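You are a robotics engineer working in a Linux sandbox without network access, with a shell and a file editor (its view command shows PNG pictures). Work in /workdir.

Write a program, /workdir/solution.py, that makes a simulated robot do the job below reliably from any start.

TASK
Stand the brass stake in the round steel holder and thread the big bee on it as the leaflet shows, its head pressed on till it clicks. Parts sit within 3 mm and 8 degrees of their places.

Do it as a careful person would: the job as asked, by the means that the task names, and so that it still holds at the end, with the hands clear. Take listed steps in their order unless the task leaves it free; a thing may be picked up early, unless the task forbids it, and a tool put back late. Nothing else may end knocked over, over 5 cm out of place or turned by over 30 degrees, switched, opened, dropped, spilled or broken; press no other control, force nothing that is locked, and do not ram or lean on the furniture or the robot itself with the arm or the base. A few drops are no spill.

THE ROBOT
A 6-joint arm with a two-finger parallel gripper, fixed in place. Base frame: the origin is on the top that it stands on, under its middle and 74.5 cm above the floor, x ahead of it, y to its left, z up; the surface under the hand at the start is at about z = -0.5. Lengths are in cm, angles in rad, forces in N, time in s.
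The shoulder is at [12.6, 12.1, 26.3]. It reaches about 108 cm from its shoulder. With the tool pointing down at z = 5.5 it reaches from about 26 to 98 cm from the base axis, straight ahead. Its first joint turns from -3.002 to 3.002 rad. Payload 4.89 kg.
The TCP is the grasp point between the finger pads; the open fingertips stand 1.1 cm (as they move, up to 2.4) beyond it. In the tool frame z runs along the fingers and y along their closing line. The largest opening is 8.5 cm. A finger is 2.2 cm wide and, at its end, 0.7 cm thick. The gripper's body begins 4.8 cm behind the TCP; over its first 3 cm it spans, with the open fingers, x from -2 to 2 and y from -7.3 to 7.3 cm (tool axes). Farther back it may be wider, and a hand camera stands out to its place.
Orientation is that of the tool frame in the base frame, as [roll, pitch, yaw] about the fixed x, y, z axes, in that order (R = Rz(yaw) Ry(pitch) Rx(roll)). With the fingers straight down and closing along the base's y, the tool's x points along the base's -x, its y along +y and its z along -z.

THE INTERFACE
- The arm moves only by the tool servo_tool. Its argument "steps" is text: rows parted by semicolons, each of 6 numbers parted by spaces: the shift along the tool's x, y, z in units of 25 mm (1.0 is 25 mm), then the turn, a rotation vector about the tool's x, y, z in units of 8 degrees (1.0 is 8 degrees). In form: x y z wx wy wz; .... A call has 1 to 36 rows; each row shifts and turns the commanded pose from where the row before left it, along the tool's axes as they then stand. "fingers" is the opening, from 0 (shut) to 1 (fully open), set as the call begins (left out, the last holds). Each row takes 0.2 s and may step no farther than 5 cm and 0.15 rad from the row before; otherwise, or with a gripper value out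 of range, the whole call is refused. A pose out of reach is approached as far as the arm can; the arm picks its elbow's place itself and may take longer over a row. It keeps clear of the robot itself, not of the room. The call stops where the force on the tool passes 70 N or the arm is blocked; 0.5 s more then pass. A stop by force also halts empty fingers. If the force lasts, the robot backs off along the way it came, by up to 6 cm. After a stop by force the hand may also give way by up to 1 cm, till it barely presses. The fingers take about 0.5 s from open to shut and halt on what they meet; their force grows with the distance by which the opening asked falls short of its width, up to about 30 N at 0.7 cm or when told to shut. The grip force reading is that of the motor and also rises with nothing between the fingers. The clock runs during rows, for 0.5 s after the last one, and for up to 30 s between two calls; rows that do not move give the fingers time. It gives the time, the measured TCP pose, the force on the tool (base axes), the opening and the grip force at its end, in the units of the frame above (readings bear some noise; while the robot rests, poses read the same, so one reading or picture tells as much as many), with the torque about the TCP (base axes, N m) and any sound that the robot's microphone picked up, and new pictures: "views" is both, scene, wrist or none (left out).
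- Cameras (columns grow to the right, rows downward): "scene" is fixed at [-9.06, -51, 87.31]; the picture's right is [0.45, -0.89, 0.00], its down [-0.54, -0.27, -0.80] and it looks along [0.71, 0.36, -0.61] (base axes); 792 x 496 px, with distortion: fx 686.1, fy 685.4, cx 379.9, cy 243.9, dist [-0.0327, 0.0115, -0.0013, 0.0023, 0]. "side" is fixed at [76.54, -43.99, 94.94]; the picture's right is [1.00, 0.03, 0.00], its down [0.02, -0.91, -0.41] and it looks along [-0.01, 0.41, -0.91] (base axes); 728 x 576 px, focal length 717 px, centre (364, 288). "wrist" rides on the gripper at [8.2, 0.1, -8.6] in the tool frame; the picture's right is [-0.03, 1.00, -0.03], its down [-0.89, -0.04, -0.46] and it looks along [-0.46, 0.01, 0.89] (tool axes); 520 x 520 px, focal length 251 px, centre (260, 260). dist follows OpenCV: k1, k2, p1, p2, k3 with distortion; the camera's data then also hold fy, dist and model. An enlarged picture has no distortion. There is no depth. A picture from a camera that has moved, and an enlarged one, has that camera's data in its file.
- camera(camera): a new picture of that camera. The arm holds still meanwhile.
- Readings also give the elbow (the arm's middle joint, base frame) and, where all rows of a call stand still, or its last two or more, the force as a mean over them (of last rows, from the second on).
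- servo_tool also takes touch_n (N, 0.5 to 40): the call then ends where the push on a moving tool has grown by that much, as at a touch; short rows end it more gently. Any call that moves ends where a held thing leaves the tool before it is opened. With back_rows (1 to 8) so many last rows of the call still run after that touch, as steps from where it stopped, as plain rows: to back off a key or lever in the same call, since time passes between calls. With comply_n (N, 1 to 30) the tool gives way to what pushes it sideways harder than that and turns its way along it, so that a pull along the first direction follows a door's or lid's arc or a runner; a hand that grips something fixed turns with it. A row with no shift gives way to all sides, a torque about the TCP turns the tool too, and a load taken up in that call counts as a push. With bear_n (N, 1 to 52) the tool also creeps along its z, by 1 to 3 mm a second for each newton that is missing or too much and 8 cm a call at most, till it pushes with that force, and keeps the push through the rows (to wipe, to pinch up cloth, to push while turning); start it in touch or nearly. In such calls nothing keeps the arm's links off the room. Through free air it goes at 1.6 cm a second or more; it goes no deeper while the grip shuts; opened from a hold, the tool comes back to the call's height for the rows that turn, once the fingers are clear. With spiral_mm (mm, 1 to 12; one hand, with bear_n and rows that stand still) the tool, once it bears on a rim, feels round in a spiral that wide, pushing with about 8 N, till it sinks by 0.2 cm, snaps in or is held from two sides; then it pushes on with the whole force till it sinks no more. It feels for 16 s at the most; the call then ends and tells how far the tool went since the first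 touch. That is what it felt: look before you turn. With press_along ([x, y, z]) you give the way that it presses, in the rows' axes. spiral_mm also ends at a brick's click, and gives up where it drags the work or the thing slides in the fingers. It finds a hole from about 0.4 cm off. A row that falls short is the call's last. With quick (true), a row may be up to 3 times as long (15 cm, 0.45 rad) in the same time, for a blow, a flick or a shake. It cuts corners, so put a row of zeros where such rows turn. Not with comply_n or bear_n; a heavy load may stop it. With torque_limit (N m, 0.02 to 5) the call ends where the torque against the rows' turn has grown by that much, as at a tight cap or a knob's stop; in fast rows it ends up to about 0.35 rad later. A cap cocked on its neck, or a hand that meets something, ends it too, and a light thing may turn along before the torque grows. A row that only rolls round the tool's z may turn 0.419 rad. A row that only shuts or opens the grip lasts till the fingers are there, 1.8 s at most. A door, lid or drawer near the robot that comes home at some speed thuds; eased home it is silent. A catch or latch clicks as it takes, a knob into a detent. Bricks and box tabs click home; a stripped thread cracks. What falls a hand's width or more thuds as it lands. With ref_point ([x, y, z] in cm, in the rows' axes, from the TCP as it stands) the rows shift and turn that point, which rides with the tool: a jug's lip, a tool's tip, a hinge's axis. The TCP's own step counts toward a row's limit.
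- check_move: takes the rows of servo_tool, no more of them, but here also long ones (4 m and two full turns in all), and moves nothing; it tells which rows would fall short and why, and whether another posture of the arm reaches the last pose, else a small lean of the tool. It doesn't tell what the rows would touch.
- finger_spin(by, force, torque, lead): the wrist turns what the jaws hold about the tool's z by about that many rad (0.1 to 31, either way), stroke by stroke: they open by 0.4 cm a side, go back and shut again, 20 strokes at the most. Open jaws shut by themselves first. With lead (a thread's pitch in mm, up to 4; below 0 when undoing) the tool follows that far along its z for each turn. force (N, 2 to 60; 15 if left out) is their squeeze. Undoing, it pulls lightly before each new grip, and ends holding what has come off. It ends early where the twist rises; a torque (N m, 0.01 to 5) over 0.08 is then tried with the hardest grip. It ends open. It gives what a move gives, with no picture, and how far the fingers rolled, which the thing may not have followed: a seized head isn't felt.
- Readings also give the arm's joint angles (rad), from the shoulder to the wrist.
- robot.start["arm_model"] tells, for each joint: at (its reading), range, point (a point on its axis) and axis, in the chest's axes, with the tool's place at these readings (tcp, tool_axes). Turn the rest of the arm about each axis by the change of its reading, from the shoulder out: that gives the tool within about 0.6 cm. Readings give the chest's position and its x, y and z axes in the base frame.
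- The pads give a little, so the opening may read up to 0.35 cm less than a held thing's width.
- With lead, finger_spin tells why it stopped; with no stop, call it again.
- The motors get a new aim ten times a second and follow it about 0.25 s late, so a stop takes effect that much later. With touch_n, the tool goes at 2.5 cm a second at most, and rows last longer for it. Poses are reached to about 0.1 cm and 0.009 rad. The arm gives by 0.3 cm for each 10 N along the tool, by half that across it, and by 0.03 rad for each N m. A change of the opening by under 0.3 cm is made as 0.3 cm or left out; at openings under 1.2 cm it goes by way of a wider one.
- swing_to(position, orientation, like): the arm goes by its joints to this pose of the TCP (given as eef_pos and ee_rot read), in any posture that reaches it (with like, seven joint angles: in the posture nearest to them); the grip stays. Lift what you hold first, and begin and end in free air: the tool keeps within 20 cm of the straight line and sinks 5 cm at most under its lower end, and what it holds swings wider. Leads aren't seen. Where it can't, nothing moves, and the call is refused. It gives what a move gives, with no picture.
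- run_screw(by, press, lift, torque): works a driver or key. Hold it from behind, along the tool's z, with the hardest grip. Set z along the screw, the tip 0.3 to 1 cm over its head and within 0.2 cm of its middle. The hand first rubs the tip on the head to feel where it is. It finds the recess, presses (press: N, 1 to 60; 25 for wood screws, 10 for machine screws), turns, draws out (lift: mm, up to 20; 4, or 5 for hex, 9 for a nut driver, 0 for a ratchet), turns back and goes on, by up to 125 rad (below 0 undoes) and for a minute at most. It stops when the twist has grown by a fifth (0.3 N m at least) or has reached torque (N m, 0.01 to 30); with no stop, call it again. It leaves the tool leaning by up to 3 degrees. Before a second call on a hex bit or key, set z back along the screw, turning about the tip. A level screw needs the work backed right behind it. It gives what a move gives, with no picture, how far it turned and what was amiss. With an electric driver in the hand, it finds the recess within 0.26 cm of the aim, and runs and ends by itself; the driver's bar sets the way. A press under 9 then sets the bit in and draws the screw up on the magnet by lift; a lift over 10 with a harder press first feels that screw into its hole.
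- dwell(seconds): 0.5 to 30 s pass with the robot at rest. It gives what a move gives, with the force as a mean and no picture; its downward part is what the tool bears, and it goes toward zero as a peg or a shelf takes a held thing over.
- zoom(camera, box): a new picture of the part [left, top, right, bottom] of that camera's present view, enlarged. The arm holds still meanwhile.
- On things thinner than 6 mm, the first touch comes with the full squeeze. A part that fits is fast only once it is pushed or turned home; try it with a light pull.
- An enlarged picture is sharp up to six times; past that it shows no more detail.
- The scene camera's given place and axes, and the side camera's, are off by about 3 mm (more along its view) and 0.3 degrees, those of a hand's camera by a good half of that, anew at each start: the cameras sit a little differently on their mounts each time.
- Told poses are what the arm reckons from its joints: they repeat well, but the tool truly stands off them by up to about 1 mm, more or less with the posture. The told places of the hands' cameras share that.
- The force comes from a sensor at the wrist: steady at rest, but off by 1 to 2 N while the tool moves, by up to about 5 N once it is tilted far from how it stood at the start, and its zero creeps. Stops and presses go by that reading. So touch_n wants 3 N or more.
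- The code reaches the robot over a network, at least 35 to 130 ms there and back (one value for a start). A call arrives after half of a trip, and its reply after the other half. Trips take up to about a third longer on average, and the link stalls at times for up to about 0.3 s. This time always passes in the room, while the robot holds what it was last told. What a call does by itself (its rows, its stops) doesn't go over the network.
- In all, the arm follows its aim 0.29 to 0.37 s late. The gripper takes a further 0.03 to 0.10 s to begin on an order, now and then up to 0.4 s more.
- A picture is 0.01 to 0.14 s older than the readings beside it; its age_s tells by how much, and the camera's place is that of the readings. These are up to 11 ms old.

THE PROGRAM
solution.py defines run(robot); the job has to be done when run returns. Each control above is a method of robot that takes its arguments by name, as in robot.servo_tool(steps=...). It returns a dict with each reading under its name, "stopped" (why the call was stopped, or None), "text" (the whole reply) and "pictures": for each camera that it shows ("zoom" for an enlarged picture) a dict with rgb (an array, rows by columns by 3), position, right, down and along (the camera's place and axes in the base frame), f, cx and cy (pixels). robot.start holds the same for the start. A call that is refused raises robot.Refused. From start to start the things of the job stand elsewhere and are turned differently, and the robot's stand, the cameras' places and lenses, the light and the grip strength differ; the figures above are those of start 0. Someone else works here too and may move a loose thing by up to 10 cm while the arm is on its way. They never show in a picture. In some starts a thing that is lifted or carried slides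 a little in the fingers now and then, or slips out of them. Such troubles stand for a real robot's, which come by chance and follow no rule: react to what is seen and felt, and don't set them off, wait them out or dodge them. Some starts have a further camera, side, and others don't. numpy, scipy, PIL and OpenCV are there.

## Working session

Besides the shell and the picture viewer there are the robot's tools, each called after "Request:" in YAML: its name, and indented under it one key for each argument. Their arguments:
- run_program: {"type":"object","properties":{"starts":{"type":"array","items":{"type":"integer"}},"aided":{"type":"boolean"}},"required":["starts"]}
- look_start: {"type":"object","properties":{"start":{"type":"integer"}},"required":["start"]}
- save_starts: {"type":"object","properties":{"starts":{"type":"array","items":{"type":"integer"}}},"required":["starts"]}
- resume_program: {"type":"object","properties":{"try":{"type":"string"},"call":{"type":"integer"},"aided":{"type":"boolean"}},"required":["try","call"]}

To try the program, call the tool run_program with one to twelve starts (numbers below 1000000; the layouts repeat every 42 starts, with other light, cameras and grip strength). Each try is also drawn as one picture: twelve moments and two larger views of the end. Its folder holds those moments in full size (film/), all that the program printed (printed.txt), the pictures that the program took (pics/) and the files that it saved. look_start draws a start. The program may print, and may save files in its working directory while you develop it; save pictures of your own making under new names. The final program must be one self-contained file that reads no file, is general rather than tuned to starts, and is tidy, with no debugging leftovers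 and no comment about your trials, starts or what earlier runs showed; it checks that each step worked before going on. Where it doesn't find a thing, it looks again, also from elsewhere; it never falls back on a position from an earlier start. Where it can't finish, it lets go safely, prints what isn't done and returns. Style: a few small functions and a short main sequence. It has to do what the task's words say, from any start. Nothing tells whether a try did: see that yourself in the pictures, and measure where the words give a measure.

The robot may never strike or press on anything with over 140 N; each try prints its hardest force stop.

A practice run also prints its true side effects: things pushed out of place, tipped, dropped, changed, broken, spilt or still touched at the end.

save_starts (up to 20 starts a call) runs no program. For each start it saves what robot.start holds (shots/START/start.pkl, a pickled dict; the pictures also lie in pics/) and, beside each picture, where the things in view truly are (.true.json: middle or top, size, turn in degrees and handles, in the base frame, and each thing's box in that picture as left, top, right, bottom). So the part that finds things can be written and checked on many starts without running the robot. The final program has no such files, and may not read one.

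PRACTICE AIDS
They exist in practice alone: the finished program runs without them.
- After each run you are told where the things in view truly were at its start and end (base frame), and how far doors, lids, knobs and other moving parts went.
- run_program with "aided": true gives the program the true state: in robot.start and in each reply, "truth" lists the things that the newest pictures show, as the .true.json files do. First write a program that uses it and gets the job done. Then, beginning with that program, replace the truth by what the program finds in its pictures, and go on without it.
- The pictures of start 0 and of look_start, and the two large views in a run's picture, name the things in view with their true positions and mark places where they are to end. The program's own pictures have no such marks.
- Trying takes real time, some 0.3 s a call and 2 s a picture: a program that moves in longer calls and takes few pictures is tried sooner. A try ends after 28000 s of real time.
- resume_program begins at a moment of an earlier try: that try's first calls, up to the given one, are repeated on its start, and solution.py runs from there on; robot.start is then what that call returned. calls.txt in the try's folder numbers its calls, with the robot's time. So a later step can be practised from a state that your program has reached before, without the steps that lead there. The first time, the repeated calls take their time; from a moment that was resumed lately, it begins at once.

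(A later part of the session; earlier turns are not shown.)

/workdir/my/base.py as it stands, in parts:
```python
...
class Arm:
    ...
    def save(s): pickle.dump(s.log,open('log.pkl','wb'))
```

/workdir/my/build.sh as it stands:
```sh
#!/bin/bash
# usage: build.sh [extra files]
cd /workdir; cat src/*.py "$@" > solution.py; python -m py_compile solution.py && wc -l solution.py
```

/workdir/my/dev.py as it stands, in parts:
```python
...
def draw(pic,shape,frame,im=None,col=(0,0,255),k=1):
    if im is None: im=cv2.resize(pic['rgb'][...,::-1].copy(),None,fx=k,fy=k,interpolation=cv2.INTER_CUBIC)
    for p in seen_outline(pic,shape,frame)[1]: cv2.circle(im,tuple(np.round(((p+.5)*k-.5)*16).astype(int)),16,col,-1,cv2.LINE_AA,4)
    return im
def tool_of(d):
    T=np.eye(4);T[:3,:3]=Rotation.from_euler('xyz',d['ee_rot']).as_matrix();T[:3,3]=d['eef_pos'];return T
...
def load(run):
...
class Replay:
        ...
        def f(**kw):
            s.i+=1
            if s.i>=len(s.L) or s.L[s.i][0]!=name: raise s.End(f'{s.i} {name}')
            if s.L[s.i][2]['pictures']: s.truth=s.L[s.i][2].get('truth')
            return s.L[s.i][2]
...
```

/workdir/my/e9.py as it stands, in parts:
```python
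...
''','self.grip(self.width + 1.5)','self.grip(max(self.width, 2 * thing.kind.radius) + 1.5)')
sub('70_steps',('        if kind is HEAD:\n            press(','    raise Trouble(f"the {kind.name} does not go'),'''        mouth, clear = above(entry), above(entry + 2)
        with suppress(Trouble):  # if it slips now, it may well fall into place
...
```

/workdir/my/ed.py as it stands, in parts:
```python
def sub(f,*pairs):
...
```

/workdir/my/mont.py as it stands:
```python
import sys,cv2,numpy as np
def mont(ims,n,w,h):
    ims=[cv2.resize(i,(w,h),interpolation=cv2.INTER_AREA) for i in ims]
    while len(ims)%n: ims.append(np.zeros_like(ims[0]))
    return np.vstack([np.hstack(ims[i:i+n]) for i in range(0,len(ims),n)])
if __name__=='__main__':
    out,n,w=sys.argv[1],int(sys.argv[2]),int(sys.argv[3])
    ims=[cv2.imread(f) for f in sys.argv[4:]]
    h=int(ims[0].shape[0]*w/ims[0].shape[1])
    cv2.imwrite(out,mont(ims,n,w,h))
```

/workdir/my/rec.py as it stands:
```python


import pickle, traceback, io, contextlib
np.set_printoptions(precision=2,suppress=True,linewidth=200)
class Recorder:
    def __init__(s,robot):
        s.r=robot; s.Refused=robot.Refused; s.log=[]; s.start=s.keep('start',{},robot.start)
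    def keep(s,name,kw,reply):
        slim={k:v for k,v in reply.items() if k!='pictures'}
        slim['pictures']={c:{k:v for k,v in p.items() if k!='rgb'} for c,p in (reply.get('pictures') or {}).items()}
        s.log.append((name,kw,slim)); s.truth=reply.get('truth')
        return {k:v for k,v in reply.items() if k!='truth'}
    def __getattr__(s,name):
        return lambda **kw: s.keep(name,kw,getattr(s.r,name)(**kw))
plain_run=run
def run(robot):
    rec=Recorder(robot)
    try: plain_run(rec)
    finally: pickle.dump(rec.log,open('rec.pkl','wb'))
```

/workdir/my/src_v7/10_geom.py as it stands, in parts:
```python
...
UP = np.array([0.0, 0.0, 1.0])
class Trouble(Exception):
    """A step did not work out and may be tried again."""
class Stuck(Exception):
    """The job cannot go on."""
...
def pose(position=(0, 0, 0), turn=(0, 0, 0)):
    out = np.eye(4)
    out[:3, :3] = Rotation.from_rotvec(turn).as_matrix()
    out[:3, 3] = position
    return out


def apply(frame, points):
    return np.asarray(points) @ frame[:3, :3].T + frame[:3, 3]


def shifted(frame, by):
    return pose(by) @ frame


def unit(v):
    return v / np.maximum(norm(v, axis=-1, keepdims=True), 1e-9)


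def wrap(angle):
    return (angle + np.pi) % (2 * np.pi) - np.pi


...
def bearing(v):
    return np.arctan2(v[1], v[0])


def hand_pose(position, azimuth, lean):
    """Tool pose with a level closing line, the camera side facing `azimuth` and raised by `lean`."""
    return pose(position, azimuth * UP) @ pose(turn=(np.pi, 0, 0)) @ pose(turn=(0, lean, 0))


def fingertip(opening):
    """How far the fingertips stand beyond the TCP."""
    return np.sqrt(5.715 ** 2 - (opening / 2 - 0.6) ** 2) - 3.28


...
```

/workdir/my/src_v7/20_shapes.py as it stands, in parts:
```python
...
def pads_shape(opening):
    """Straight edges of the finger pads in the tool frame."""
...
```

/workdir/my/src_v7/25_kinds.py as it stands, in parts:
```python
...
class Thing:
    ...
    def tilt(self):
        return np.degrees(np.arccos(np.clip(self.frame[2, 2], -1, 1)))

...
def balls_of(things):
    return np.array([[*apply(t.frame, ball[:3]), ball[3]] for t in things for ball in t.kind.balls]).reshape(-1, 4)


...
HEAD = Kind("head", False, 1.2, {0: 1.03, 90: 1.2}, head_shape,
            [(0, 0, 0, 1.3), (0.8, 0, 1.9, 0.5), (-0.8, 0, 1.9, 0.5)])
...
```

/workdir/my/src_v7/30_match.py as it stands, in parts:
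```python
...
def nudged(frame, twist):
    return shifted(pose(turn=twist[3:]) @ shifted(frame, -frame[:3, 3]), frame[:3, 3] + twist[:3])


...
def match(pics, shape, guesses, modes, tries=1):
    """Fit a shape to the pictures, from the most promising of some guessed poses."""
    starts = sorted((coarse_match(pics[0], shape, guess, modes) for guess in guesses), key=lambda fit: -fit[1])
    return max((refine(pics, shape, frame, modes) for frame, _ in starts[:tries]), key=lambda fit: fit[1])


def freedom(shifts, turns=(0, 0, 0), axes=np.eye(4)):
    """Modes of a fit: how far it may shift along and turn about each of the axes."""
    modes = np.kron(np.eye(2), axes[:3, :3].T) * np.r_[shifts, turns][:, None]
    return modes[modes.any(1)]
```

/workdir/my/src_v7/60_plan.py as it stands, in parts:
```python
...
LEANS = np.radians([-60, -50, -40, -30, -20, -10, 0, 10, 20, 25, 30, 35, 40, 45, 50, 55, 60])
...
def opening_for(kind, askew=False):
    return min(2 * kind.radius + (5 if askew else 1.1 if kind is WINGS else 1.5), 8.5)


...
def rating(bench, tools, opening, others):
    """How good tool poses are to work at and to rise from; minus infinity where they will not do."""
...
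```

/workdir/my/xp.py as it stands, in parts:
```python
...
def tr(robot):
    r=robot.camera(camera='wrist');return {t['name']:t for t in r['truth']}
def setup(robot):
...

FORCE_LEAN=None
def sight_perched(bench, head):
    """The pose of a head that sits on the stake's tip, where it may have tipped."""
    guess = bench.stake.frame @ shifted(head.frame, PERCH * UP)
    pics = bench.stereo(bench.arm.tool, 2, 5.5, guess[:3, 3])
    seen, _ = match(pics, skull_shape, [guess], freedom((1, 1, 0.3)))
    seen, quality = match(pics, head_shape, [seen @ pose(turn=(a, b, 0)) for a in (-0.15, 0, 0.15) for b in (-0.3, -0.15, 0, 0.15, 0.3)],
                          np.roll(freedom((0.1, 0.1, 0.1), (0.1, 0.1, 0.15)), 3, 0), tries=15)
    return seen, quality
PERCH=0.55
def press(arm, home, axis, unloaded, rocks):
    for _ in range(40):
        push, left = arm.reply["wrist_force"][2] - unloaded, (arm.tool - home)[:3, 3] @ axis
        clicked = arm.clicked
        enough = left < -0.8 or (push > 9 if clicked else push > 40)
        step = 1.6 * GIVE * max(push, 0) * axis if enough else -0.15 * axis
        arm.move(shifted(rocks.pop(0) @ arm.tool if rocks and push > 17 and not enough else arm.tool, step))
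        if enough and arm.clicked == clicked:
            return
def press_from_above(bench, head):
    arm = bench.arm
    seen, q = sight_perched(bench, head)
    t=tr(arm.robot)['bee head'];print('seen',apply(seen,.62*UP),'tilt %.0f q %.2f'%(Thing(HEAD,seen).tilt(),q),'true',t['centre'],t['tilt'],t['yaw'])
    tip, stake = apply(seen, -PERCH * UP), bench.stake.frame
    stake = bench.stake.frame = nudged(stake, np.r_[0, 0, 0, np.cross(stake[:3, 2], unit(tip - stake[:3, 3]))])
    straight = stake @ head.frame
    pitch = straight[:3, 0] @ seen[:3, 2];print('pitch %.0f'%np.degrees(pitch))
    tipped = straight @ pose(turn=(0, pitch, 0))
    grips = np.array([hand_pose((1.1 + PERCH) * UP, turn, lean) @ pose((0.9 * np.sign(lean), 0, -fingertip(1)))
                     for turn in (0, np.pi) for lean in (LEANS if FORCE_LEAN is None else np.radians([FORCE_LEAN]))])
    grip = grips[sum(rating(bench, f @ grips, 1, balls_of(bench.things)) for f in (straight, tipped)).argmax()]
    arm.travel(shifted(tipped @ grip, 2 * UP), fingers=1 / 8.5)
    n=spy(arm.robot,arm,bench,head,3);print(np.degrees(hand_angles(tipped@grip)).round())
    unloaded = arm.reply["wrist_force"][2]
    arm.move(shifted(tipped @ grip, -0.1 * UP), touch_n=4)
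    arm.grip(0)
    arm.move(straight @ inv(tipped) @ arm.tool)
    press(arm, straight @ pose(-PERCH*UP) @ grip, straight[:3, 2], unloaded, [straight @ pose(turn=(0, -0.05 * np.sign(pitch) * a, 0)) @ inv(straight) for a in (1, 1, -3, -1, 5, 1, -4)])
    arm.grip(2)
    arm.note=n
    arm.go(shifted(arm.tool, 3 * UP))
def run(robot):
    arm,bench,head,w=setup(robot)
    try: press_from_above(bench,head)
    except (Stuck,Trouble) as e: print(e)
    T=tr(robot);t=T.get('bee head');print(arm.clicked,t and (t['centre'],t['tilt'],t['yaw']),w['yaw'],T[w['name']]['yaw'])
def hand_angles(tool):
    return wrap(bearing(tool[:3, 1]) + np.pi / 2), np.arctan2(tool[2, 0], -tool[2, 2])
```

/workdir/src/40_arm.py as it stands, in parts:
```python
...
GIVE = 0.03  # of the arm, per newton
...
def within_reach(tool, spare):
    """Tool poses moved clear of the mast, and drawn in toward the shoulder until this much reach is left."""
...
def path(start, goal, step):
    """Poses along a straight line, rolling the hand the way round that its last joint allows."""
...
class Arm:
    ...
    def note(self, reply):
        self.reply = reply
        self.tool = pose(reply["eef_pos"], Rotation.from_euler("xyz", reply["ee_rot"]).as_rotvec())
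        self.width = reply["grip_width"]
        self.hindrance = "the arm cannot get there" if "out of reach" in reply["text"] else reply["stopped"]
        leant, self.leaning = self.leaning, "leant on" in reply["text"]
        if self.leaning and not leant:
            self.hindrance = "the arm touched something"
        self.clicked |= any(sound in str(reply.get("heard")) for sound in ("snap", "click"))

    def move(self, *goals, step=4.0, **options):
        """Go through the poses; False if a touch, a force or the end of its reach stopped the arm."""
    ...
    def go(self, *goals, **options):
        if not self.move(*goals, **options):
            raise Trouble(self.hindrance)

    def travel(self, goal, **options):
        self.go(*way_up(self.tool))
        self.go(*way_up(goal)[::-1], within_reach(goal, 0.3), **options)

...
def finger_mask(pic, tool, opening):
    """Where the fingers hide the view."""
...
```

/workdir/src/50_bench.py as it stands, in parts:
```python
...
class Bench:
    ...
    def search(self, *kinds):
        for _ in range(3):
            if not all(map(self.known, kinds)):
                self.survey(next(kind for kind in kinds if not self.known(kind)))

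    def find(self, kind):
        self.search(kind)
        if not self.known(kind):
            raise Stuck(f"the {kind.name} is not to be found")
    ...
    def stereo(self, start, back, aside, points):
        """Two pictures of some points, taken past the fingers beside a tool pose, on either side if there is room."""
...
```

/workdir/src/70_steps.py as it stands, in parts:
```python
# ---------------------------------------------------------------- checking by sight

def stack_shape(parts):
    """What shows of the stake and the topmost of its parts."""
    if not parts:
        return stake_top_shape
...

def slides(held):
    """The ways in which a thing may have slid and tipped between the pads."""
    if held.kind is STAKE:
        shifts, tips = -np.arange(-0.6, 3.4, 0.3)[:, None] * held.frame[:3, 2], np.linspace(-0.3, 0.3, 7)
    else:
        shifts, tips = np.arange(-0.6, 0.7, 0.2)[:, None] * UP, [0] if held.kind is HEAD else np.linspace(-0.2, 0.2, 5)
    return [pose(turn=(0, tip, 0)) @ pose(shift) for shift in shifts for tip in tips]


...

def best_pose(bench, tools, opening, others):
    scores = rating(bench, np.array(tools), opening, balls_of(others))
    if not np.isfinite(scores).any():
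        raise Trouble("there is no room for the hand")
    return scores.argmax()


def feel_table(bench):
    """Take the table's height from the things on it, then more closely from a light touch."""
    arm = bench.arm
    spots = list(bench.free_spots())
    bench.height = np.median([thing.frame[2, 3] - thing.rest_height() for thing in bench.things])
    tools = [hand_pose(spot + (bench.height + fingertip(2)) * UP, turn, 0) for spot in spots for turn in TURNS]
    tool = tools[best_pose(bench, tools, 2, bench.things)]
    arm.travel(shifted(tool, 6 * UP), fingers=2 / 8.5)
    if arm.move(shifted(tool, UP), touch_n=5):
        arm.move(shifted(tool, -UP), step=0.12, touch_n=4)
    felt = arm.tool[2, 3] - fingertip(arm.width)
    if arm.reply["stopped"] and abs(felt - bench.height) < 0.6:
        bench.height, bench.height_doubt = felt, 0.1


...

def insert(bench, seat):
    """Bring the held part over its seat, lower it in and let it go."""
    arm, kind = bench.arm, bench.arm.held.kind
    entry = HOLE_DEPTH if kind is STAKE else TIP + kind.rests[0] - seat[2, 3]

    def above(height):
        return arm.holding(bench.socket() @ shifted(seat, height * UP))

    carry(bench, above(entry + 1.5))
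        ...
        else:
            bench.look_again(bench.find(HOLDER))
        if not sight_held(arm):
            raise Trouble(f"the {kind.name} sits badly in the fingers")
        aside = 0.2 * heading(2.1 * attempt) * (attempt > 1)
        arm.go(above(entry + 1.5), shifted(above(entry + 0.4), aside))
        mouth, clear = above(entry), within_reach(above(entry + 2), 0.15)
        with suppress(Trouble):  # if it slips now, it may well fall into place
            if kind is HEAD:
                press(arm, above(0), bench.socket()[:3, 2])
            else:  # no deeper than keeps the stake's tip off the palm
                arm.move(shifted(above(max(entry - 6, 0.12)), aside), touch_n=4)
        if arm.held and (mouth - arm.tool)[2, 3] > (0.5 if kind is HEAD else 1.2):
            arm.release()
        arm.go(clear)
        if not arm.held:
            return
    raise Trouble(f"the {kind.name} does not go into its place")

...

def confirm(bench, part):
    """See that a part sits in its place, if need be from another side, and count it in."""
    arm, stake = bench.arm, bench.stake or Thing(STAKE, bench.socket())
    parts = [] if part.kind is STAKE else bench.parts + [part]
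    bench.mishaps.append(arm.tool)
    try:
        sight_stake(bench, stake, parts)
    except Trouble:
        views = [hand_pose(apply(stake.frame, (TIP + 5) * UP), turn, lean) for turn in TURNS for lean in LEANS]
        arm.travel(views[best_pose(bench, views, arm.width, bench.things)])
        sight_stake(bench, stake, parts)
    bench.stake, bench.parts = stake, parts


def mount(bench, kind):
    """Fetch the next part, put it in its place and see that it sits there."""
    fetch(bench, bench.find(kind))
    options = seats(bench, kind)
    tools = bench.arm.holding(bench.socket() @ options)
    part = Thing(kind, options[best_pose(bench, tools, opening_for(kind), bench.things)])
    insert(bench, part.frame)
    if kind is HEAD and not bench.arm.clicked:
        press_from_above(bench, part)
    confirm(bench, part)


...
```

```bash
cd /workdir/my; cat ed.py; python - <<'E'
from ed import sub
sub('70_steps',('def press(arm','def insert('),'''def press(arm, home, axis, rocks=()):
    """Push the head down the axis bit by bit, till it has clicked and bears, or won't go on or slides in the grip."""
    unloaded, touch, rocks = arm.push, None, iter(rocks)
    arm.move(home, touch_n=4)
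    for _ in range(40):
        push, left = arm.push - unloaded, (arm.tool - home)[:3, 3] @ axis
        level = left + GIVE * push
        touch = level if touch is None or push < 4 else touch
        sliding = arm.held and touch - level > 0.15
        if left < -1.2 or (push > 9 if arm.clicked else push > 45 or sliding):
            break
        if push > 17:
            home = next(rocks, np.eye(4)) @ home
        arm.move(shifted(home, (left - 0.15) * axis))
    clicked = arm.clicked
    for _ in range(3):
        if arm.push > unloaded + 5:
            arm.move(shifted(arm.tool, 1.3 * GIVE * (arm.push - unloaded) * axis))
    if arm.clicked and not clicked:
        press(arm, home, axis)


''',
'''            if kind is HEAD:
                press(arm''','''            if kind is HEAD:
                arm.clicked = False
                press(arm''',
('def press_from_above(','def confirm('),'''def press_from_above(bench, head):
    """Right a head that is only partly on and press on its crown, with its feelers flat between the pads."""
    arm, pitch = bench.arm, sight_perched(bench, head)
    seat = bench.stake.frame @ head.frame
    tipped = seat @ pose(turn=(0, pitch, 0))
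    grips = np.array([hand_pose((PERCH + 1.1) * UP, turn, lean) @ pose((0.7 * np.sign(lean), 0, -fingertip(0)))
                      for turn in (0, np.pi) for lean in LEANS])
    grip = grips[best_pose(bench, 1.6, seat @ grips, tipped @ grips)]
    arm.travel(shifted(tipped @ grip, 2.5 * UP), fingers=1.6 / 8.5)
    arm.move(tipped @ grip, touch_n=4)
    arm.grip(0)
    arm.move(seat @ grip)
    rocks = [seat @ pose(turn=(0, -np.copysign(0.05, pitch) * n, 0)) @ inv(seat) for n in (1, 1, -3, -1, 5, -3)]
    press(arm, seat @ pose(-PERCH * UP) @ grip, seat[:3, 2], rocks)
    arm.grip(opening_for(HEAD))
    arm.go(within_reach(shifted(arm.tool, 2 * UP), 0.15))


''',
'''    if kind is HEAD and not bench.arm.clicked:
        press_from_above(bench, part)
    confirm(bench, part)
''','''    for _ in range(3):
        if kind is HEAD and not bench.arm.clicked:
            press_from_above(bench, part)
    confirm(bench, part)
    if kind is HEAD and not bench.arm.clicked:
        raise Stuck("the head does not click")
''',
'''def slides(held):''','''def sight_perched(bench, head):
    """Measure the stake by a head that is only partly on; gives how far the head has tipped toward a wing."""
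    stake, guess = bench.stake.frame, bench.stake.frame @ shifted(head.frame, PERCH * UP)
    pics = bench.stereo(bench.arm.tool, 2, 5.5, guess[:3, 3])
    seen, _ = match(pics, skull_shape, [guess], freedom((1.5, 1.5, 0.3)))
    guesses = [seen @ pose(turn=(0.15 * a, 0.15 * b, 0)) for a in range(-1, 2) for b in range(-2, 3)]
    seen, quality = match(pics, head_shape, guesses, np.roll(freedom([0.1] * 3, (0.1, 0.1, 0.15)), 3, 0), len(guesses))
    if quality < 0.3 or abs(seen[2, 3] - guess[2, 3]) > 0.9:
        raise Trouble("the head is not seen on the stake")
    axis = unit(apply(seen, -PERCH * UP) - stake[:3, 3])
    bench.stake.frame = nudged(stake, np.r_[0, 0, 0, np.cross(stake[:3, 2], axis)])
    return guess[:3, 0] @ (seen[:3, 2] - axis)


def slides(held):''',
'''def best_pose(bench, tools, opening, others):
    scores = rating(bench, np.array(tools), opening, balls_of(others))
''','''def best_pose(bench, opening, *stages):
    """Which choice is best, given for each stage of a step the tool pose of each choice."""
    scores = sum(rating(bench, np.array(tools), opening, balls_of(bench.things)) for tools in stages)
''',
'best_pose(bench, tools, 2, bench.things)','best_pose(bench, 2, tools)',
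'best_pose(bench, views, arm.width, bench.things)','best_pose(bench, arm.width, views)',
'best_pose(bench, tools, opening_for(kind), bench.things)','best_pose(bench, opening_for(kind), tools)',
'''# ---------------------------------------------------------------- checking by sight
''','''# ---------------------------------------------------------------- checking by sight

PERCH = 0.55  # how far above its seat the head rests on the stake's tip before it is pressed

''')
sub('40_arm','''        self.width = reply["grip_width"]
''','''        self.width, self.push = reply["grip_width"], reply["wrist_force"][2]
''')
s=open('xp.py').read()
i=s.index('FORCE_LEAN=None');j=s.index('def hand_angles')
s=s[:i]+'''def run(robot):
    arm,bench,head,w=setup(robot)
    global press,sight_perched
    p,sp=press,sight_perched
    def press(*a):
        log=[];n=arm.note;f0=arm.push
        def note(r): n(r);log.append('%.0f:%.0f%s'%(100*(arm.tool-a[1])[2,3],arm.push-f0,'*' if r.get('heard') else ''))
        arm.note=note;p(*a);arm.note=n;print(np.degrees(hand_angles(a[1])).round(),*log,arm.width)
    def sight_perched(*a):
        v=sp(*a);t=tr(robot)['bee head'];print('pitch %.0f'%np.degrees(v),t['tilt'],t['yaw']);return v
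    try:
        for _ in range(3):
            if not arm.clicked: press_from_above(bench,head)
        confirm(bench,head)
    except (Stuck,Trouble) as e: print(e)
    T=tr(robot);t=T.get('bee head');print(arm.clicked,t and (t['centre'],t['tilt'],t['yaw']),w['yaw'],T[w['name']]['yaw'])
'''+s[j:]
open('xp.py','w').write(s)
E
cd ..; my/build.sh my/xp.py
```

```text
def sub(f,*pairs):
    p='/workdir/src/'+f+'.py';s=open(p).read()
    for a,b in zip(pairs[::2],pairs[1::2]):
        if isinstance(a,tuple):
            i=s.index(a[0]);j=s.index(a[1],i) if a[1] else len(s);s=s[:i]+b+s[j:]
        else:
            assert s.count(a)==1,(s.count(a),a);s=s.replace(a,b)
    open(p,'w').write(s)
1374 solution.py
```

Request:
resume_program:
  try: "023_start29"
  call: 279
  aided: true

```text
start 29: the program ran to its end; ended at 449 s after 37 calls; force stops 0; side effects: none; picture: runs/041_start29/film.png
truly, at the start (base frame, cm): round steel holder middle [28.4, -66.7, 1.5], turned -54.0 degrees; brass stake middle [29.6, -78.6, 8.4], turned -96.0 degrees; tapered tail bead middle [17.9, -64.6, 0.8], turned -50.0 degrees; flat bead middle [7.5, -62.1, 0.3], turned 92.0 degrees; flat bead middle [18.7, -78.0, 0.3], turned -136.0 degrees; flat bead middle [22.8, -58.0, 0.3], turned 78.0 degrees; pair of large wings middle [23.6, -93.0, 0.4], turned 160.0 degrees; barrel bead middle [33.4, -87.9, 0.6], turned 57.0 degrees; bee head middle [30.1, -55.8, 1.0], turned 75.0 degrees; cutter leaflet middle [40.7, -25.3, 13.0], turned -77.0 degrees; round punch middle [22.6, -19.9, 2.8], turned -77.0 degrees; can strip middle [26.8, -38.1, 1.0], turned -80.0 degrees; round punch middle [18.2, -20.9, 2.8], turned -77.0 degrees; strip rest middle [26.8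, -38.1, 0.4], turned -80.0 degrees; round punch middle [13.7, -22.0, 2.8], turned -77.0 degrees; punch stand middle [11.4, -22.5, 0.6], turned -77.0 degrees
truly, at the end (base frame, cm): round steel holder middle [28.4, -66.7, 1.5], turned -54.0 degrees; brass stake middle [28.3, -66.9, 8.4], turned -96.0 degrees; tapered tail bead middle [28.3, -66.9, 8.4], turned -44.0 degrees; flat bead middle [28.2, -67.0, 12.1], turned 111.0 degrees; flat bead middle [28.2, -67.0, 11.0], turned -128.0 degrees; flat bead middle [28.2, -67.0, 9.9], turned 73.0 degrees; pair of large wings middle [29.0, -66.9, 13.3], turned -81.0 degrees; barrel bead middle [28.2, -67.1, 14.6], turned 167.0 degrees; bee head middle [28.2, -67.2, 17.0], turned -83.0 degrees; wooden stake rest middle [29.5, -78.7, 1.3], turned -109.0 degrees; bee leaflet middle [51.7, -79.5, 13.0], turned -78.0 degrees; thumb nut middle [22.6, -49.7, 0.5], turned -14.0 degrees; thumb nut middle [10.4, -54.5, 0.5], turned 53.0 degrees; can strip middle [26.8, -38.1, 1.0], turned -80.0 degrees; strip rest middle [26.8, -38.1, 0.4], turned -80.0 degrees; cutter die middle [14.9, -40.2, 2.3], turned -85.0 degrees
pitch 8 13 -91.0
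[97.  1.] 65:-2 65:-0 64:4 64:6 57:9 56:10 51:13 46:14 1:9* 0:11 1:3 0.4
True ([28.2, -67.2, 17.0], 4, -83.0) -83.0 -81.0
```

Request:
resume_program:
  try: "026_start39"
  call: 248
  aided: true

```text
start 39: the program ran to its end; ended at 422 s after 37 calls; force stops 0; side effects: none; picture: runs/042_start39/film.png
truly, at the start (base frame, cm): round steel holder middle [66.8, 17.8, 1.2], turned 61.0 degrees; brass stake middle [88.0, 23.8, 8.0], turned 41.0 degrees; tapered tail bead middle [68.6, 28.5, 0.5], turned 76.0 degrees; flat bead middle [79.1, 23.6, 0.0], turned -45.0 degrees; flat bead middle [73.0, 5.6, 0.0], turned 63.0 degrees; flat bead middle [96.0, 16.1, 0.0], turned 115.0 degrees; pair of large wings middle [81.0, 15.1, 0.1], turned -11.0 degrees; barrel bead middle [59.4, 3.9, 0.3], turned 129.0 degrees; bee head middle [89.1, 8.3, 0.7], turned 38.0 degrees; guide plate middle [40.1, -1.0, 0.2], turned 15.0 degrees; thumb nut middle [53.5, 7.0, 0.2], turned 108.0 degrees; round punch middle [23.0, -1.2, 2.5], turned 4.0 degrees; round punch middle [22.7, 3.4, 2.5], turned 4.0 degrees; cutter die middle [40.9, 15.7, 2.0], turned 5.0 degrees; round punch middle [22.4, 7.9, 2.5], turned 4.0 degrees; thumb nut middle [55.8, 15.6, 0.2], turned 116.0 degrees
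truly, at the end (base frame, cm): round steel holder middle [66.8, 17.8, 1.2], turned 61.0 degrees; brass stake middle [66.7, 18.0, 8.1], turned 31.0 degrees; tapered tail bead middle [66.7, 18.0, 8.0], turned 55.0 degrees; flat bead middle [66.7, 18.0, 9.6], turned -55.0 degrees; flat bead middle [66.7, 18.0, 10.7], turned 73.0 degrees; flat bead middle [66.7, 18.1, 11.8], turned -147.0 degrees; pair of large wings middle [66.7, 18.9, 12.9], turned 0.0 degrees; barrel bead middle [66.7, 18.1, 14.2], turned 139.0 degrees; bee head middle [66.7, 18.2, 16.7], turned 1.0 degrees; thumb nut middle [55.8, 15.6, 0.2], turned 116.0 degrees; thumb nut middle [53.5, 7.0, 0.2], turned 108.0 degrees; wooden stake rest middle [88.2, 23.8, 1.0], turned 7.0 degrees; bee leaflet middle [78.6, 43.2, 12.7], turned 4.0 degrees; cutter die middle [40.9, 15.7, 2.0], turned 5.0 degrees; guide plate middle [40.1, -1.0, 0.2], turned 15.0 degrees; can strip middle [37.4, 24.0, 0.7], turned 2.0 degrees
pitch 8 8 0.0
[-179.    0.] 56:-2 57:0 56:4 57:6 54:9 51:12 47:15 43:17 -4:9* -3:13 -2:2 0.4
True ([66.7, 18.2, 16.7], 3, 1.0) 1.0 0.0
```

Request:
resume_program:
  try: "032_start202"
  call: 301
  aided: true

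```text
start 202: the program ran to its end; ended at 545 s after 42 calls; force stops 0; side effects: none; picture: runs/043_start202/film.png
truly, at the start (base frame, cm): round steel holder middle [13.5, -90.3, 1.4], turned -45.0 degrees; brass stake middle [22.6, -75.2, 8.3], turned -43.0 degrees; tapered tail bead middle [14.1, -70.6, 0.7], turned 52.0 degrees; flat bead middle [30.3, -49.9, 0.3], turned 79.0 degrees; flat bead middle [33.4, -75.3, 0.3], turned 100.0 degrees; flat bead middle [24.1, -62.2, 0.3], turned -147.0 degrees; pair of large wings middle [7.6, -63.4, 0.3], turned -175.0 degrees; barrel bead middle [27.8, -69.2, 0.5], turned 124.0 degrees; bee head middle [16.1, -78.3, 0.9], turned -1.0 degrees; cutter leaflet middle [37.2, -23.5, 13.0], turned -76.0 degrees; can strip middle [20.6, -33.8, 0.9], turned -81.0 degrees; strip rest middle [20.6, -33.8, 0.3], turned -81.0 degrees; cutter die middle [12.8, -36.9, 2.2], turned -76.0 degrees; round punch middle [19.0, -18.3, 2.7], turned -76.0 degrees; round punch middle [14.5, -19.4, 2.7], turned -76.0 degrees; round punch middle [10.1, -20.5, 2.7], turned -76.0 degrees
truly, at the end (base frame, cm): round steel holder middle [13.5, -90.3, 1.4], turned -45.0 degrees; brass stake middle [13.7, -90.5, 8.3], turned -42.0 degrees; tapered tail bead middle [13.6, -90.5, 8.3], turned -62.0 degrees; flat bead middle [13.7, -90.7, 12.0], turned -88.0 degrees; flat bead middle [13.7, -90.6, 10.9], turned -33.0 degrees; flat bead middle [13.7, -90.6, 9.8], turned 95.0 degrees; pair of large wings middle [13.2, -91.3, 13.2], turned 140.0 degrees; barrel bead middle [13.8, -90.8, 14.4], turned -15.0 degrees; bee head middle [13.8, -90.8, 16.9], turned 139.0 degrees; wooden stake rest middle [22.6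, -75.2, 1.2], turned -86.0 degrees; thumb nut middle [9.3, -57.9, 0.4], turned 7.0 degrees; thumb nut middle [16.7, -56.5, 0.4], turned -8.0 degrees
pitch -4 11 138.0
[-41.  18.] 67:-9 68:-6 68:-4 67:-2 67:-0 65:3 63:4 61:6 13:2* 14:4 12:7 11:8 10:10 10:5 10:2 0.4
True ([13.8, -90.8, 16.9], 2, 139.0) 139.0 140.0
```

Request:
resume_program:
  try: "021_start21"
  call: 225
  aided: true

```text
start 21: the program ran to its end; ended at 405 s after 38 calls; force stops 0; side effects: none; picture: runs/044_start21/film.png
truly, at the start (base frame, cm): round steel holder middle [28.6, -91.8, 0.8], turned 162.0 degrees; brass stake middle [21.7, -69.0, 7.7], turned -41.0 degrees; tapered tail bead middle [29.5, -61.7, 0.1], turned 156.0 degrees; flat bead middle [20.0, -60.7, -0.4], turned 35.0 degrees; flat bead middle [33.8, -66.4, -0.4], turned 30.0 degrees; flat bead middle [16.4, -51.6, -0.4], turned -100.0 degrees; pair of large wings middle [10.8, -58.6, -0.3], turned 83.0 degrees; barrel bead middle [25.5, -48.5, -0.1], turned -97.0 degrees; bee head middle [33.3, -75.3, 0.3], turned -161.0 degrees; thumb nut middle [10.1, -48.7, -0.2], turned 15.0 degrees; guide plate middle [1.0, -34.2, -0.2], turned -75.0 degrees; thumb nut middle [18.7, -46.0, -0.2], turned -26.0 degrees; wooden stake rest middle [21.8, -69.2, 0.6], turned -56.0 degrees; cutter die middle [13.1, -29.5, 1.6], turned -79.0 degrees
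truly, at the end (base frame, cm): round steel holder middle [28.6, -91.8, 0.8], turned 162.0 degrees; brass stake middle [28.7, -92.0, 7.7], turned -31.0 degrees; tapered tail bead middle [28.7, -92.0, 7.7], turned 26.0 degrees; flat bead middle [28.8, -92.2, 11.4], turned -85.0 degrees; flat bead middle [28.8, -92.1, 10.3], turned -71.0 degrees; flat bead middle [28.7, -92.1, 9.2], turned 139.0 degrees; pair of large wings middle [29.4, -91.6, 12.6], turned -40.0 degrees; barrel bead middle [28.8, -92.2, 13.9], turned 125.0 degrees; bee head middle [28.8, -92.3, 16.3], turned -40.0 degrees; wooden stake rest middle [21.7, -69.2, 0.6], turned -56.0 degrees; bee leaflet middle [48.5, -64.2, 12.3], turned -79.0 degrees
pitch 2 4 -40.0
[-40.  24.] 59:-4 59:-2 61:1 59:3 56:5 53:7 50:8 3:4* 4:6 1:8 -0:10 1:4 0.4
True ([28.8, -92.3, 16.3], 1, -40.0) -40.0 -40.0
```

```bash
cd /workdir; cat my/dev.py; grep -n zoom runs/043_start202/calls.txt | tail -8; python -c "
from PIL import Image
import glob
fs=sorted(glob.glob('runs/043_start202/pics/3*_zoom.png'));print(fs)
ims=[Image.open(f).convert('RGB') for f in fs[2:4]]
W=Image.new('RGB',(1050,520))
for i,m in enumerate(ims): W.paste(m,(i%2*530,i//2*530))
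W.save('my/o.png')"
```

```text
import glob,pickle,json,os,sys,time
for f in sorted(glob.glob(os.environ.get('SRC','/workdir/src')+'/*.py')): exec(compile(open(f).read(),f,'exec'))
np.set_printoptions(precision=3,suppress=True,linewidth=200)
from mont import mont
def draw(pic,shape,frame,im=None,col=(0,0,255),k=1):
    if im is None: im=cv2.resize(pic['rgb'][...,::-1].copy(),None,fx=k,fy=k,interpolation=cv2.INTER_CUBIC)
    for p in seen_outline(pic,shape,frame)[1]: cv2.circle(im,tuple(np.round(((p+.5)*k-.5)*16).astype(int)),16,col,-1,cv2.LINE_AA,4)
    return im
def tool_of(d):
    T=np.eye(4);T[:3,:3]=Rotation.from_euler('xyz',d['ee_rot']).as_matrix();T[:3,3]=d['eef_pos'];return T
def oldlog(r):
    L=pickle.load(open(glob.glob(f'/workdir/runs/{r:03d}_*/log.pkl')[0],'rb'))
    for e in L:
        T=np.eye(4);T[:3,:3]=e['R'];T[:3,3]=e['pos'];e['T']=T
    return L
def truth(s):
    out={}
    for f in glob.glob(f'/workdir/shots/{s}/pics/*.true.json'):
        for t in json.load(open(f))['things']: out[(t['name'],tuple(t['centre']))]=t
    return list(out.values())
def start(s): return pickle.load(open(f'/workdir/shots/{s}/start.pkl','rb'))
def load(run):
    d=glob.glob(f'/workdir/runs/{run}')[0]; L=pickle.load(open(d+'/rec.pkl','rb'))
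    for name,kw,r in L:
        for c,p in r['pictures'].items(): p['dir']=d
    Z=sorted(glob.glob(d+'/pics/*_zoom.png'),key=lambda f:int(os.path.basename(f).split('_')[0])); zs=[r['pictures']['zoom'] for n,k,r in L if n=='zoom']
    for p,f in zip(zs,Z[len(Z)-len(zs):]): p['rgb']=cv2.imread(f)[...,::-1].copy(); p['file']=f
    for c,p in L[0][2]['pictures'].items(): p['rgb']=cv2.imread(sorted(glob.glob(d+f'/pics/*_{c}.png'))[0])[...,::-1].copy()
    for n,k,r in L:
        if n=='camera':
            for c,p in r['pictures'].items(): p['rgb']=cv2.imread(sorted(glob.glob(d+f'/pics/*_{c}.png'))[0])[...,::-1].copy()
    return L
class Replay:
    class Refused(Exception): pass
    class End(BaseException): pass
    def __init__(s,run): s.L=load(run); s.i=0; s.start=s.L[0][2]; s.truth=s.start.get('truth')
    def __getattr__(s,name):
        def f(**kw):
            s.i+=1
            if s.i>=len(s.L) or s.L[s.i][0]!=name: raise s.End(f'{s.i} {name}')
            if s.L[s.i][2]['pictures']: s.truth=s.L[s.i][2].get('truth')
            return s.L[s.i][2]
        return f
def hand_angles(tool):
    return wrap(bearing(tool[:3, 1]) + np.pi / 2), np.arctan2(tool[2, 0], -tool[2, 2])


286:286 479.5 s zoom
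287:287 479.8 s zoom
307:307 499.2 s zoom
308:308 499.2 s zoom
312:312 503.8 s zoom
314:314 505.3 s zoom
340:340 541.8 s zoom
342:342 544.2 s zoom
['runs/043_start202/pics/351_zoom.png', 'runs/043_start202/pics/352_zoom.png', 'runs/043_start202/pics/356_zoom.png', 'runs/043_start202/pics/358_zoom.png', 'runs/043_start202/pics/385_zoom.png', 'runs/043_start202/pics/387_zoom.png']
```

View /workdir/my/o.png

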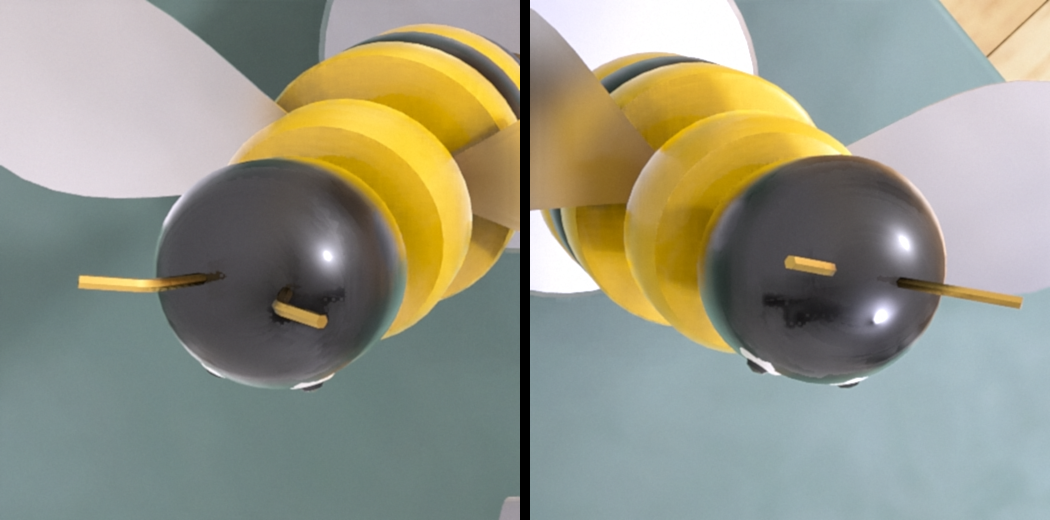

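```bash
cd /workdir/my; cat > perch.py <<'E'
from dev import *
def cases():
    if os.path.exists('perch.pkl'): return pickle.load(open('perch.pkl','rb'))
    out=[]
    for d in sorted(glob.glob('/workdir/runs/0[23]*/rec.pkl')):
        L=pickle.load(open(d,'rb'))
        tp=[i for i,(n,k,r) in enumerate(L) if abs(k.get('fingers',9)-1/8.5)<1e-6]
        if not tp: continue
        run=d.split('/')[3];L=load(run)
        z=[i for i,(n,k,r) in enumerate(L) if n=='zoom']
        def tool(i): return [r for n,k,r in L[:i] if n=='servo_tool'][-1]
        pics=[L[i][2]['pictures']['zoom'] for i in z[:2]];T=tool_of(tool(z[0]))
        g=[T@pose(d*np.array([-0.68,0,0.73])) for d in np.arange(-0.8,0.9,0.2)]
        seen,q=match(pics,pads_shape(8.5),g,freedom((0.8,0.8,0.5),axes=T@pose(turn=(0,-0.75,0))),tries=9);err=(inv(T)@seen)[:3,3]
        ii=[i for i in z if i<tp[0]][-2:];pics=[]
        for i in ii:
            p=L[i][2]['pictures']['zoom'];T=tool_of(tool(i));p=dict(p,position=p['position']-T[:3,:3]@err);pics.append(dict(p,fingers=finger_mask(p,T,tool(i)['grip_width'])))
        out.append((run,pics,{t['name']:t for t in L[ii[0]][2]['truth']+L[ii[1]][2]['truth']}))
    pickle.dump(out,open('perch.pkl','wb'));return out
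def fit0(pics,guess):
    seen, _ = match(pics, skull_shape, [guess], freedom((1.5, 1.5, 0.3)))
    guesses = [seen @ pose(turn=(0.15 * a, 0.15 * b, 0)) for a in range(-1, 2) for b in range(-2, 3)]
    return match(pics, head_shape, guesses, np.roll(freedom([0.1] * 3, (0.1, 0.1, 0.15)), 3, 0), len(guesses))
def fit1(pics,guess):
    seen, _ = match(pics, ball_shape, [guess], freedom((1.5, 1.5, 0.3)))
    guesses = [seen @ pose(turn=(0.15 * a, 0.1 * b, 0)) for a in range(-1, 2) for b in range(-3, 4)]
    return match(pics, head_shape, guesses, np.roll(freedom([0.1] * 3, (0.07, 0.07, 0.15)), 3, 0), len(guesses))
def fit2(pics,guess):
    guesses = [guess @ pose(z*UP,(0.1 * a, 0.1 * b, 0)) for a in range(-2, 3) for b in range(-3, 4) for z in (0,)]
    return match(pics, head_shape, guesses, freedom((1.2,1.2,0.3), (0.1, 0.1, 0.15)), 12)
if __name__=='__main__':
    ims=[]
    for run,pics,T in cases():
        h,w,b=T['bee head'],T['pair of large wings'],T['barrel bead']
        guess=pose(b['centre']+2.42*UP,np.radians(w['yaw'])*UP);s=''
        for f in(fit0,fit1,fit2):
            t0=time.time();seen,q=f(pics,guess);s+=' | t%2.0f p%3.0f y%3.0f dz%.2f q%.2f %.0fs'%(Thing(HEAD,seen).tilt(),np.degrees(guess[:3,0]@seen[:3,2]),np.degrees(wrap(bearing(seen[:3,0])-np.radians(h['yaw']))),(seen-guess)[2,3],q,time.time()-t0)
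        print(run[:3],run[9:].ljust(4),'t%2d'%h['tilt'],s)
        ims+=[cv2.resize(draw(p,head_shape,seen),(260,260),interpolation=cv2.INTER_AREA) for p in pics]
E
python perch.py
```

```text
021 18   t11  | t12 p-12 y  0 dz-0.12 q0.78 1s | t12 p-12 y -0 dz-0.11 q0.78 1s | t12 p-12 y -0 dz-0.11 q0.79 3s
021 20   t12  | t13 p-13 y  0 dz-0.08 q0.75 1s | t13 p-13 y  0 dz-0.08 q0.76 1s | t13 p-13 y  0 dz-0.08 q0.75 3s
021 21   t 4  | t 3 p  3 y -1 dz0.00 q0.72 1s | t 4 p  3 y -0 dz0.01 q0.66 1s | t 4 p  3 y -0 dz0.01 q0.66 3s
022 16   t13  | t14 p-13 y -0 dz0.16 q0.68 1s | t13 p-13 y  1 dz0.17 q0.66 1s | t13 p-13 y  1 dz0.17 q0.66 3s
023 29   t13  | t13 p 10 y -0 dz-0.01 q0.74 1s | t13 p 10 y -0 dz-0.00 q0.74 1s | t13 p 10 y -0 dz-0.00 q0.74 3s
023 33   t 2  | t 2 p -1 y -1 dz0.06 q0.67 1s | t 2 p -1 y -1 dz0.06 q0.67 1s | t 2 p -1 y -1 dz0.06 q0.67 3s
026 15   t 7  | t 8 p -8 y -1 dz-0.11 q0.68 1s | t 8 p -8 y -1 dz-0.06 q0.67 1s | t 7 p -6 y -3 dz-0.11 q0.68 3s
026 29   t 1  | t 2 p  2 y -0 dz0.05 q0.80 1s | t 2 p  2 y -0 dz0.05 q0.81 1s | t 2 p  2 y -0 dz0.05 q0.80 3s
026 36   t 8  | t 7 p -7 y -1 dz-0.14 q0.65 1s | t 7 p -7 y -1 dz-0.13 q0.63 1s | t 8 p -8 y  2 dz-0.10 q0.61 3s
026 39   t 8  | t 9 p  8 y -0 dz-0.03 q0.71 0s | t 9 p  8 y -0 dz-0.03 q0.71 1s | t 9 p  8 y -0 dz-0.03 q0.71 3s
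026 41   t 5  | t 6 p  5 y -0 dz-0.08 q0.78 0s | t 6 p  5 y -0 dz-0.08 q0.77 1s | t 6 p  5 y -0 dz-0.08 q0.77 3s
027 100  t 7  | t 7 p  6 y  0 dz0.01 q0.81 1s | t 8 p  7 y -1 dz0.02 q0.78 1s | t 7 p  7 y -0 dz0.00 q0.81 3s
027 106  t 3  | t 6 p  5 y  1 dz-0.05 q0.65 0s | t 6 p  5 y  1 dz-0.04 q0.65 1s | t 2 p -1 y -0 dz-0.08 q0.64 3s
028 130  t 4  | t 4 p  0 y -0 dz0.02 q0.66 0s | t 3 p -1 y  1 dz0.06 q0.63 1s | t 4 p  0 y -0 dz0.02 q0.68 3s
028 135  t 3  | t 3 p -3 y -0 dz-0.24 q0.78 0s | t 3 p -3 y -0 dz-0.23 q0.77 1s | t 3 p -3 y -0 dz-0.24 q0.77 3s
028 138  t 6  | t 7 p  6 y  0 dz-0.09 q0.72 0s | t 7 p  6 y  0 dz-0.09 q0.72 1s | t 7 p  6 y  0 dz-0.09 q0.71 3s
030 112  t 5  | t 5 p -4 y -0 dz-0.13 q0.60 0s | t 5 p -4 y -2 dz-0.12 q0.61 1s | t 5 p -3 y -1 dz-0.12 q0.59 3s
030 114  t 4  | t 5 p  5 y  0 dz-0.02 q0.70 0s | t 5 p  4 y -0 dz-0.01 q0.71 1s | t 5 p  5 y  0 dz-0.02 q0.70 3s
030 117  t 9  | t 9 p  1 y -1 dz-0.06 q0.69 0s | t 9 p  2 y -1 dz-0.02 q0.70 1s | t 9 p  1 y -1 dz-0.01 q0.69 3s
031 201  t 4  | t 5 p  3 y -0 dz0.00 q0.66 0s | t 4 p  2 y  0 dz0.05 q0.62 1s | t 5 p  3 y -0 dz0.02 q0.64 3s
032 202  t11  | t11 p  1 y  0 dz0.03 q0.58 1s | t11 p -3 y  1 dz0.08 q0.60 1s | t11 p  3 y -0 dz0.06 q0.60 3s
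032 209  t 6  | t 7 p  6 y -0 dz-0.03 q0.74 1s | t 7 p  7 y  1 dz0.01 q0.73 1s | t 7 p  7 y  1 dz0.01 q0.72 3s
```

```bash
cd /workdir/my; python - <<'E'
from ed import sub
sub('70_steps',('def press(arm','def insert('),'''def press(arm, home, axis, rocks=()):
    """Push the head down the axis bit by bit, till it has clicked and bears, or won't go on or slides in the grip."""
    touch, rocks = None, iter(rocks)
    arm.move(home, touch_n=4)
    for _ in range(40):
        left = (arm.tool - home)[:3, 3] @ axis
        level = left + GIVE * arm.push
        touch = level if touch is None or arm.push < 4 else touch
        sliding = arm.held and touch - level > 0.15
        if left < -1.2 or (arm.push > 9 if arm.clicked else arm.push > 45 or sliding):
            break
        if arm.push > 19:
            home = next(rocks, np.eye(4)) @ home
        arm.move(shifted(home, (left - 0.15) * axis))
    clicked = arm.clicked
    for _ in range(3):
        if arm.push > 5:
            arm.move(shifted(arm.tool, 1.3 * GIVE * arm.push * axis))
    if arm.clicked and not clicked:
        press(arm, home, axis)


''',
'''                arm.clicked = False
''','''                arm.tare()
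''',
'''    arm.move(tipped @ grip, touch_n=4)
''','''    arm.tare()
    arm.move(tipped @ grip, touch_n=4)
''')
sub('40_arm','''reply["wrist_force"][2]
''','''reply["wrist_force"][2] - self.unloaded
''','''        self.clicked = self.leaning = False
''','''        self.clicked = self.leaning = False
        self.unloaded = 0.0
''','''    def move(self, *goals''','''    def tare(self):
        """Count the upward push on the tool, and listen for a click, from now on."""
        self.unloaded, self.push, self.clicked = self.unloaded + self.push, 0.0, False

    def move(self, *goals''')
E
cd ..; my/build.sh my/rec.py; cp -r src my/src_v8
```

```text
1348 solution.py
```

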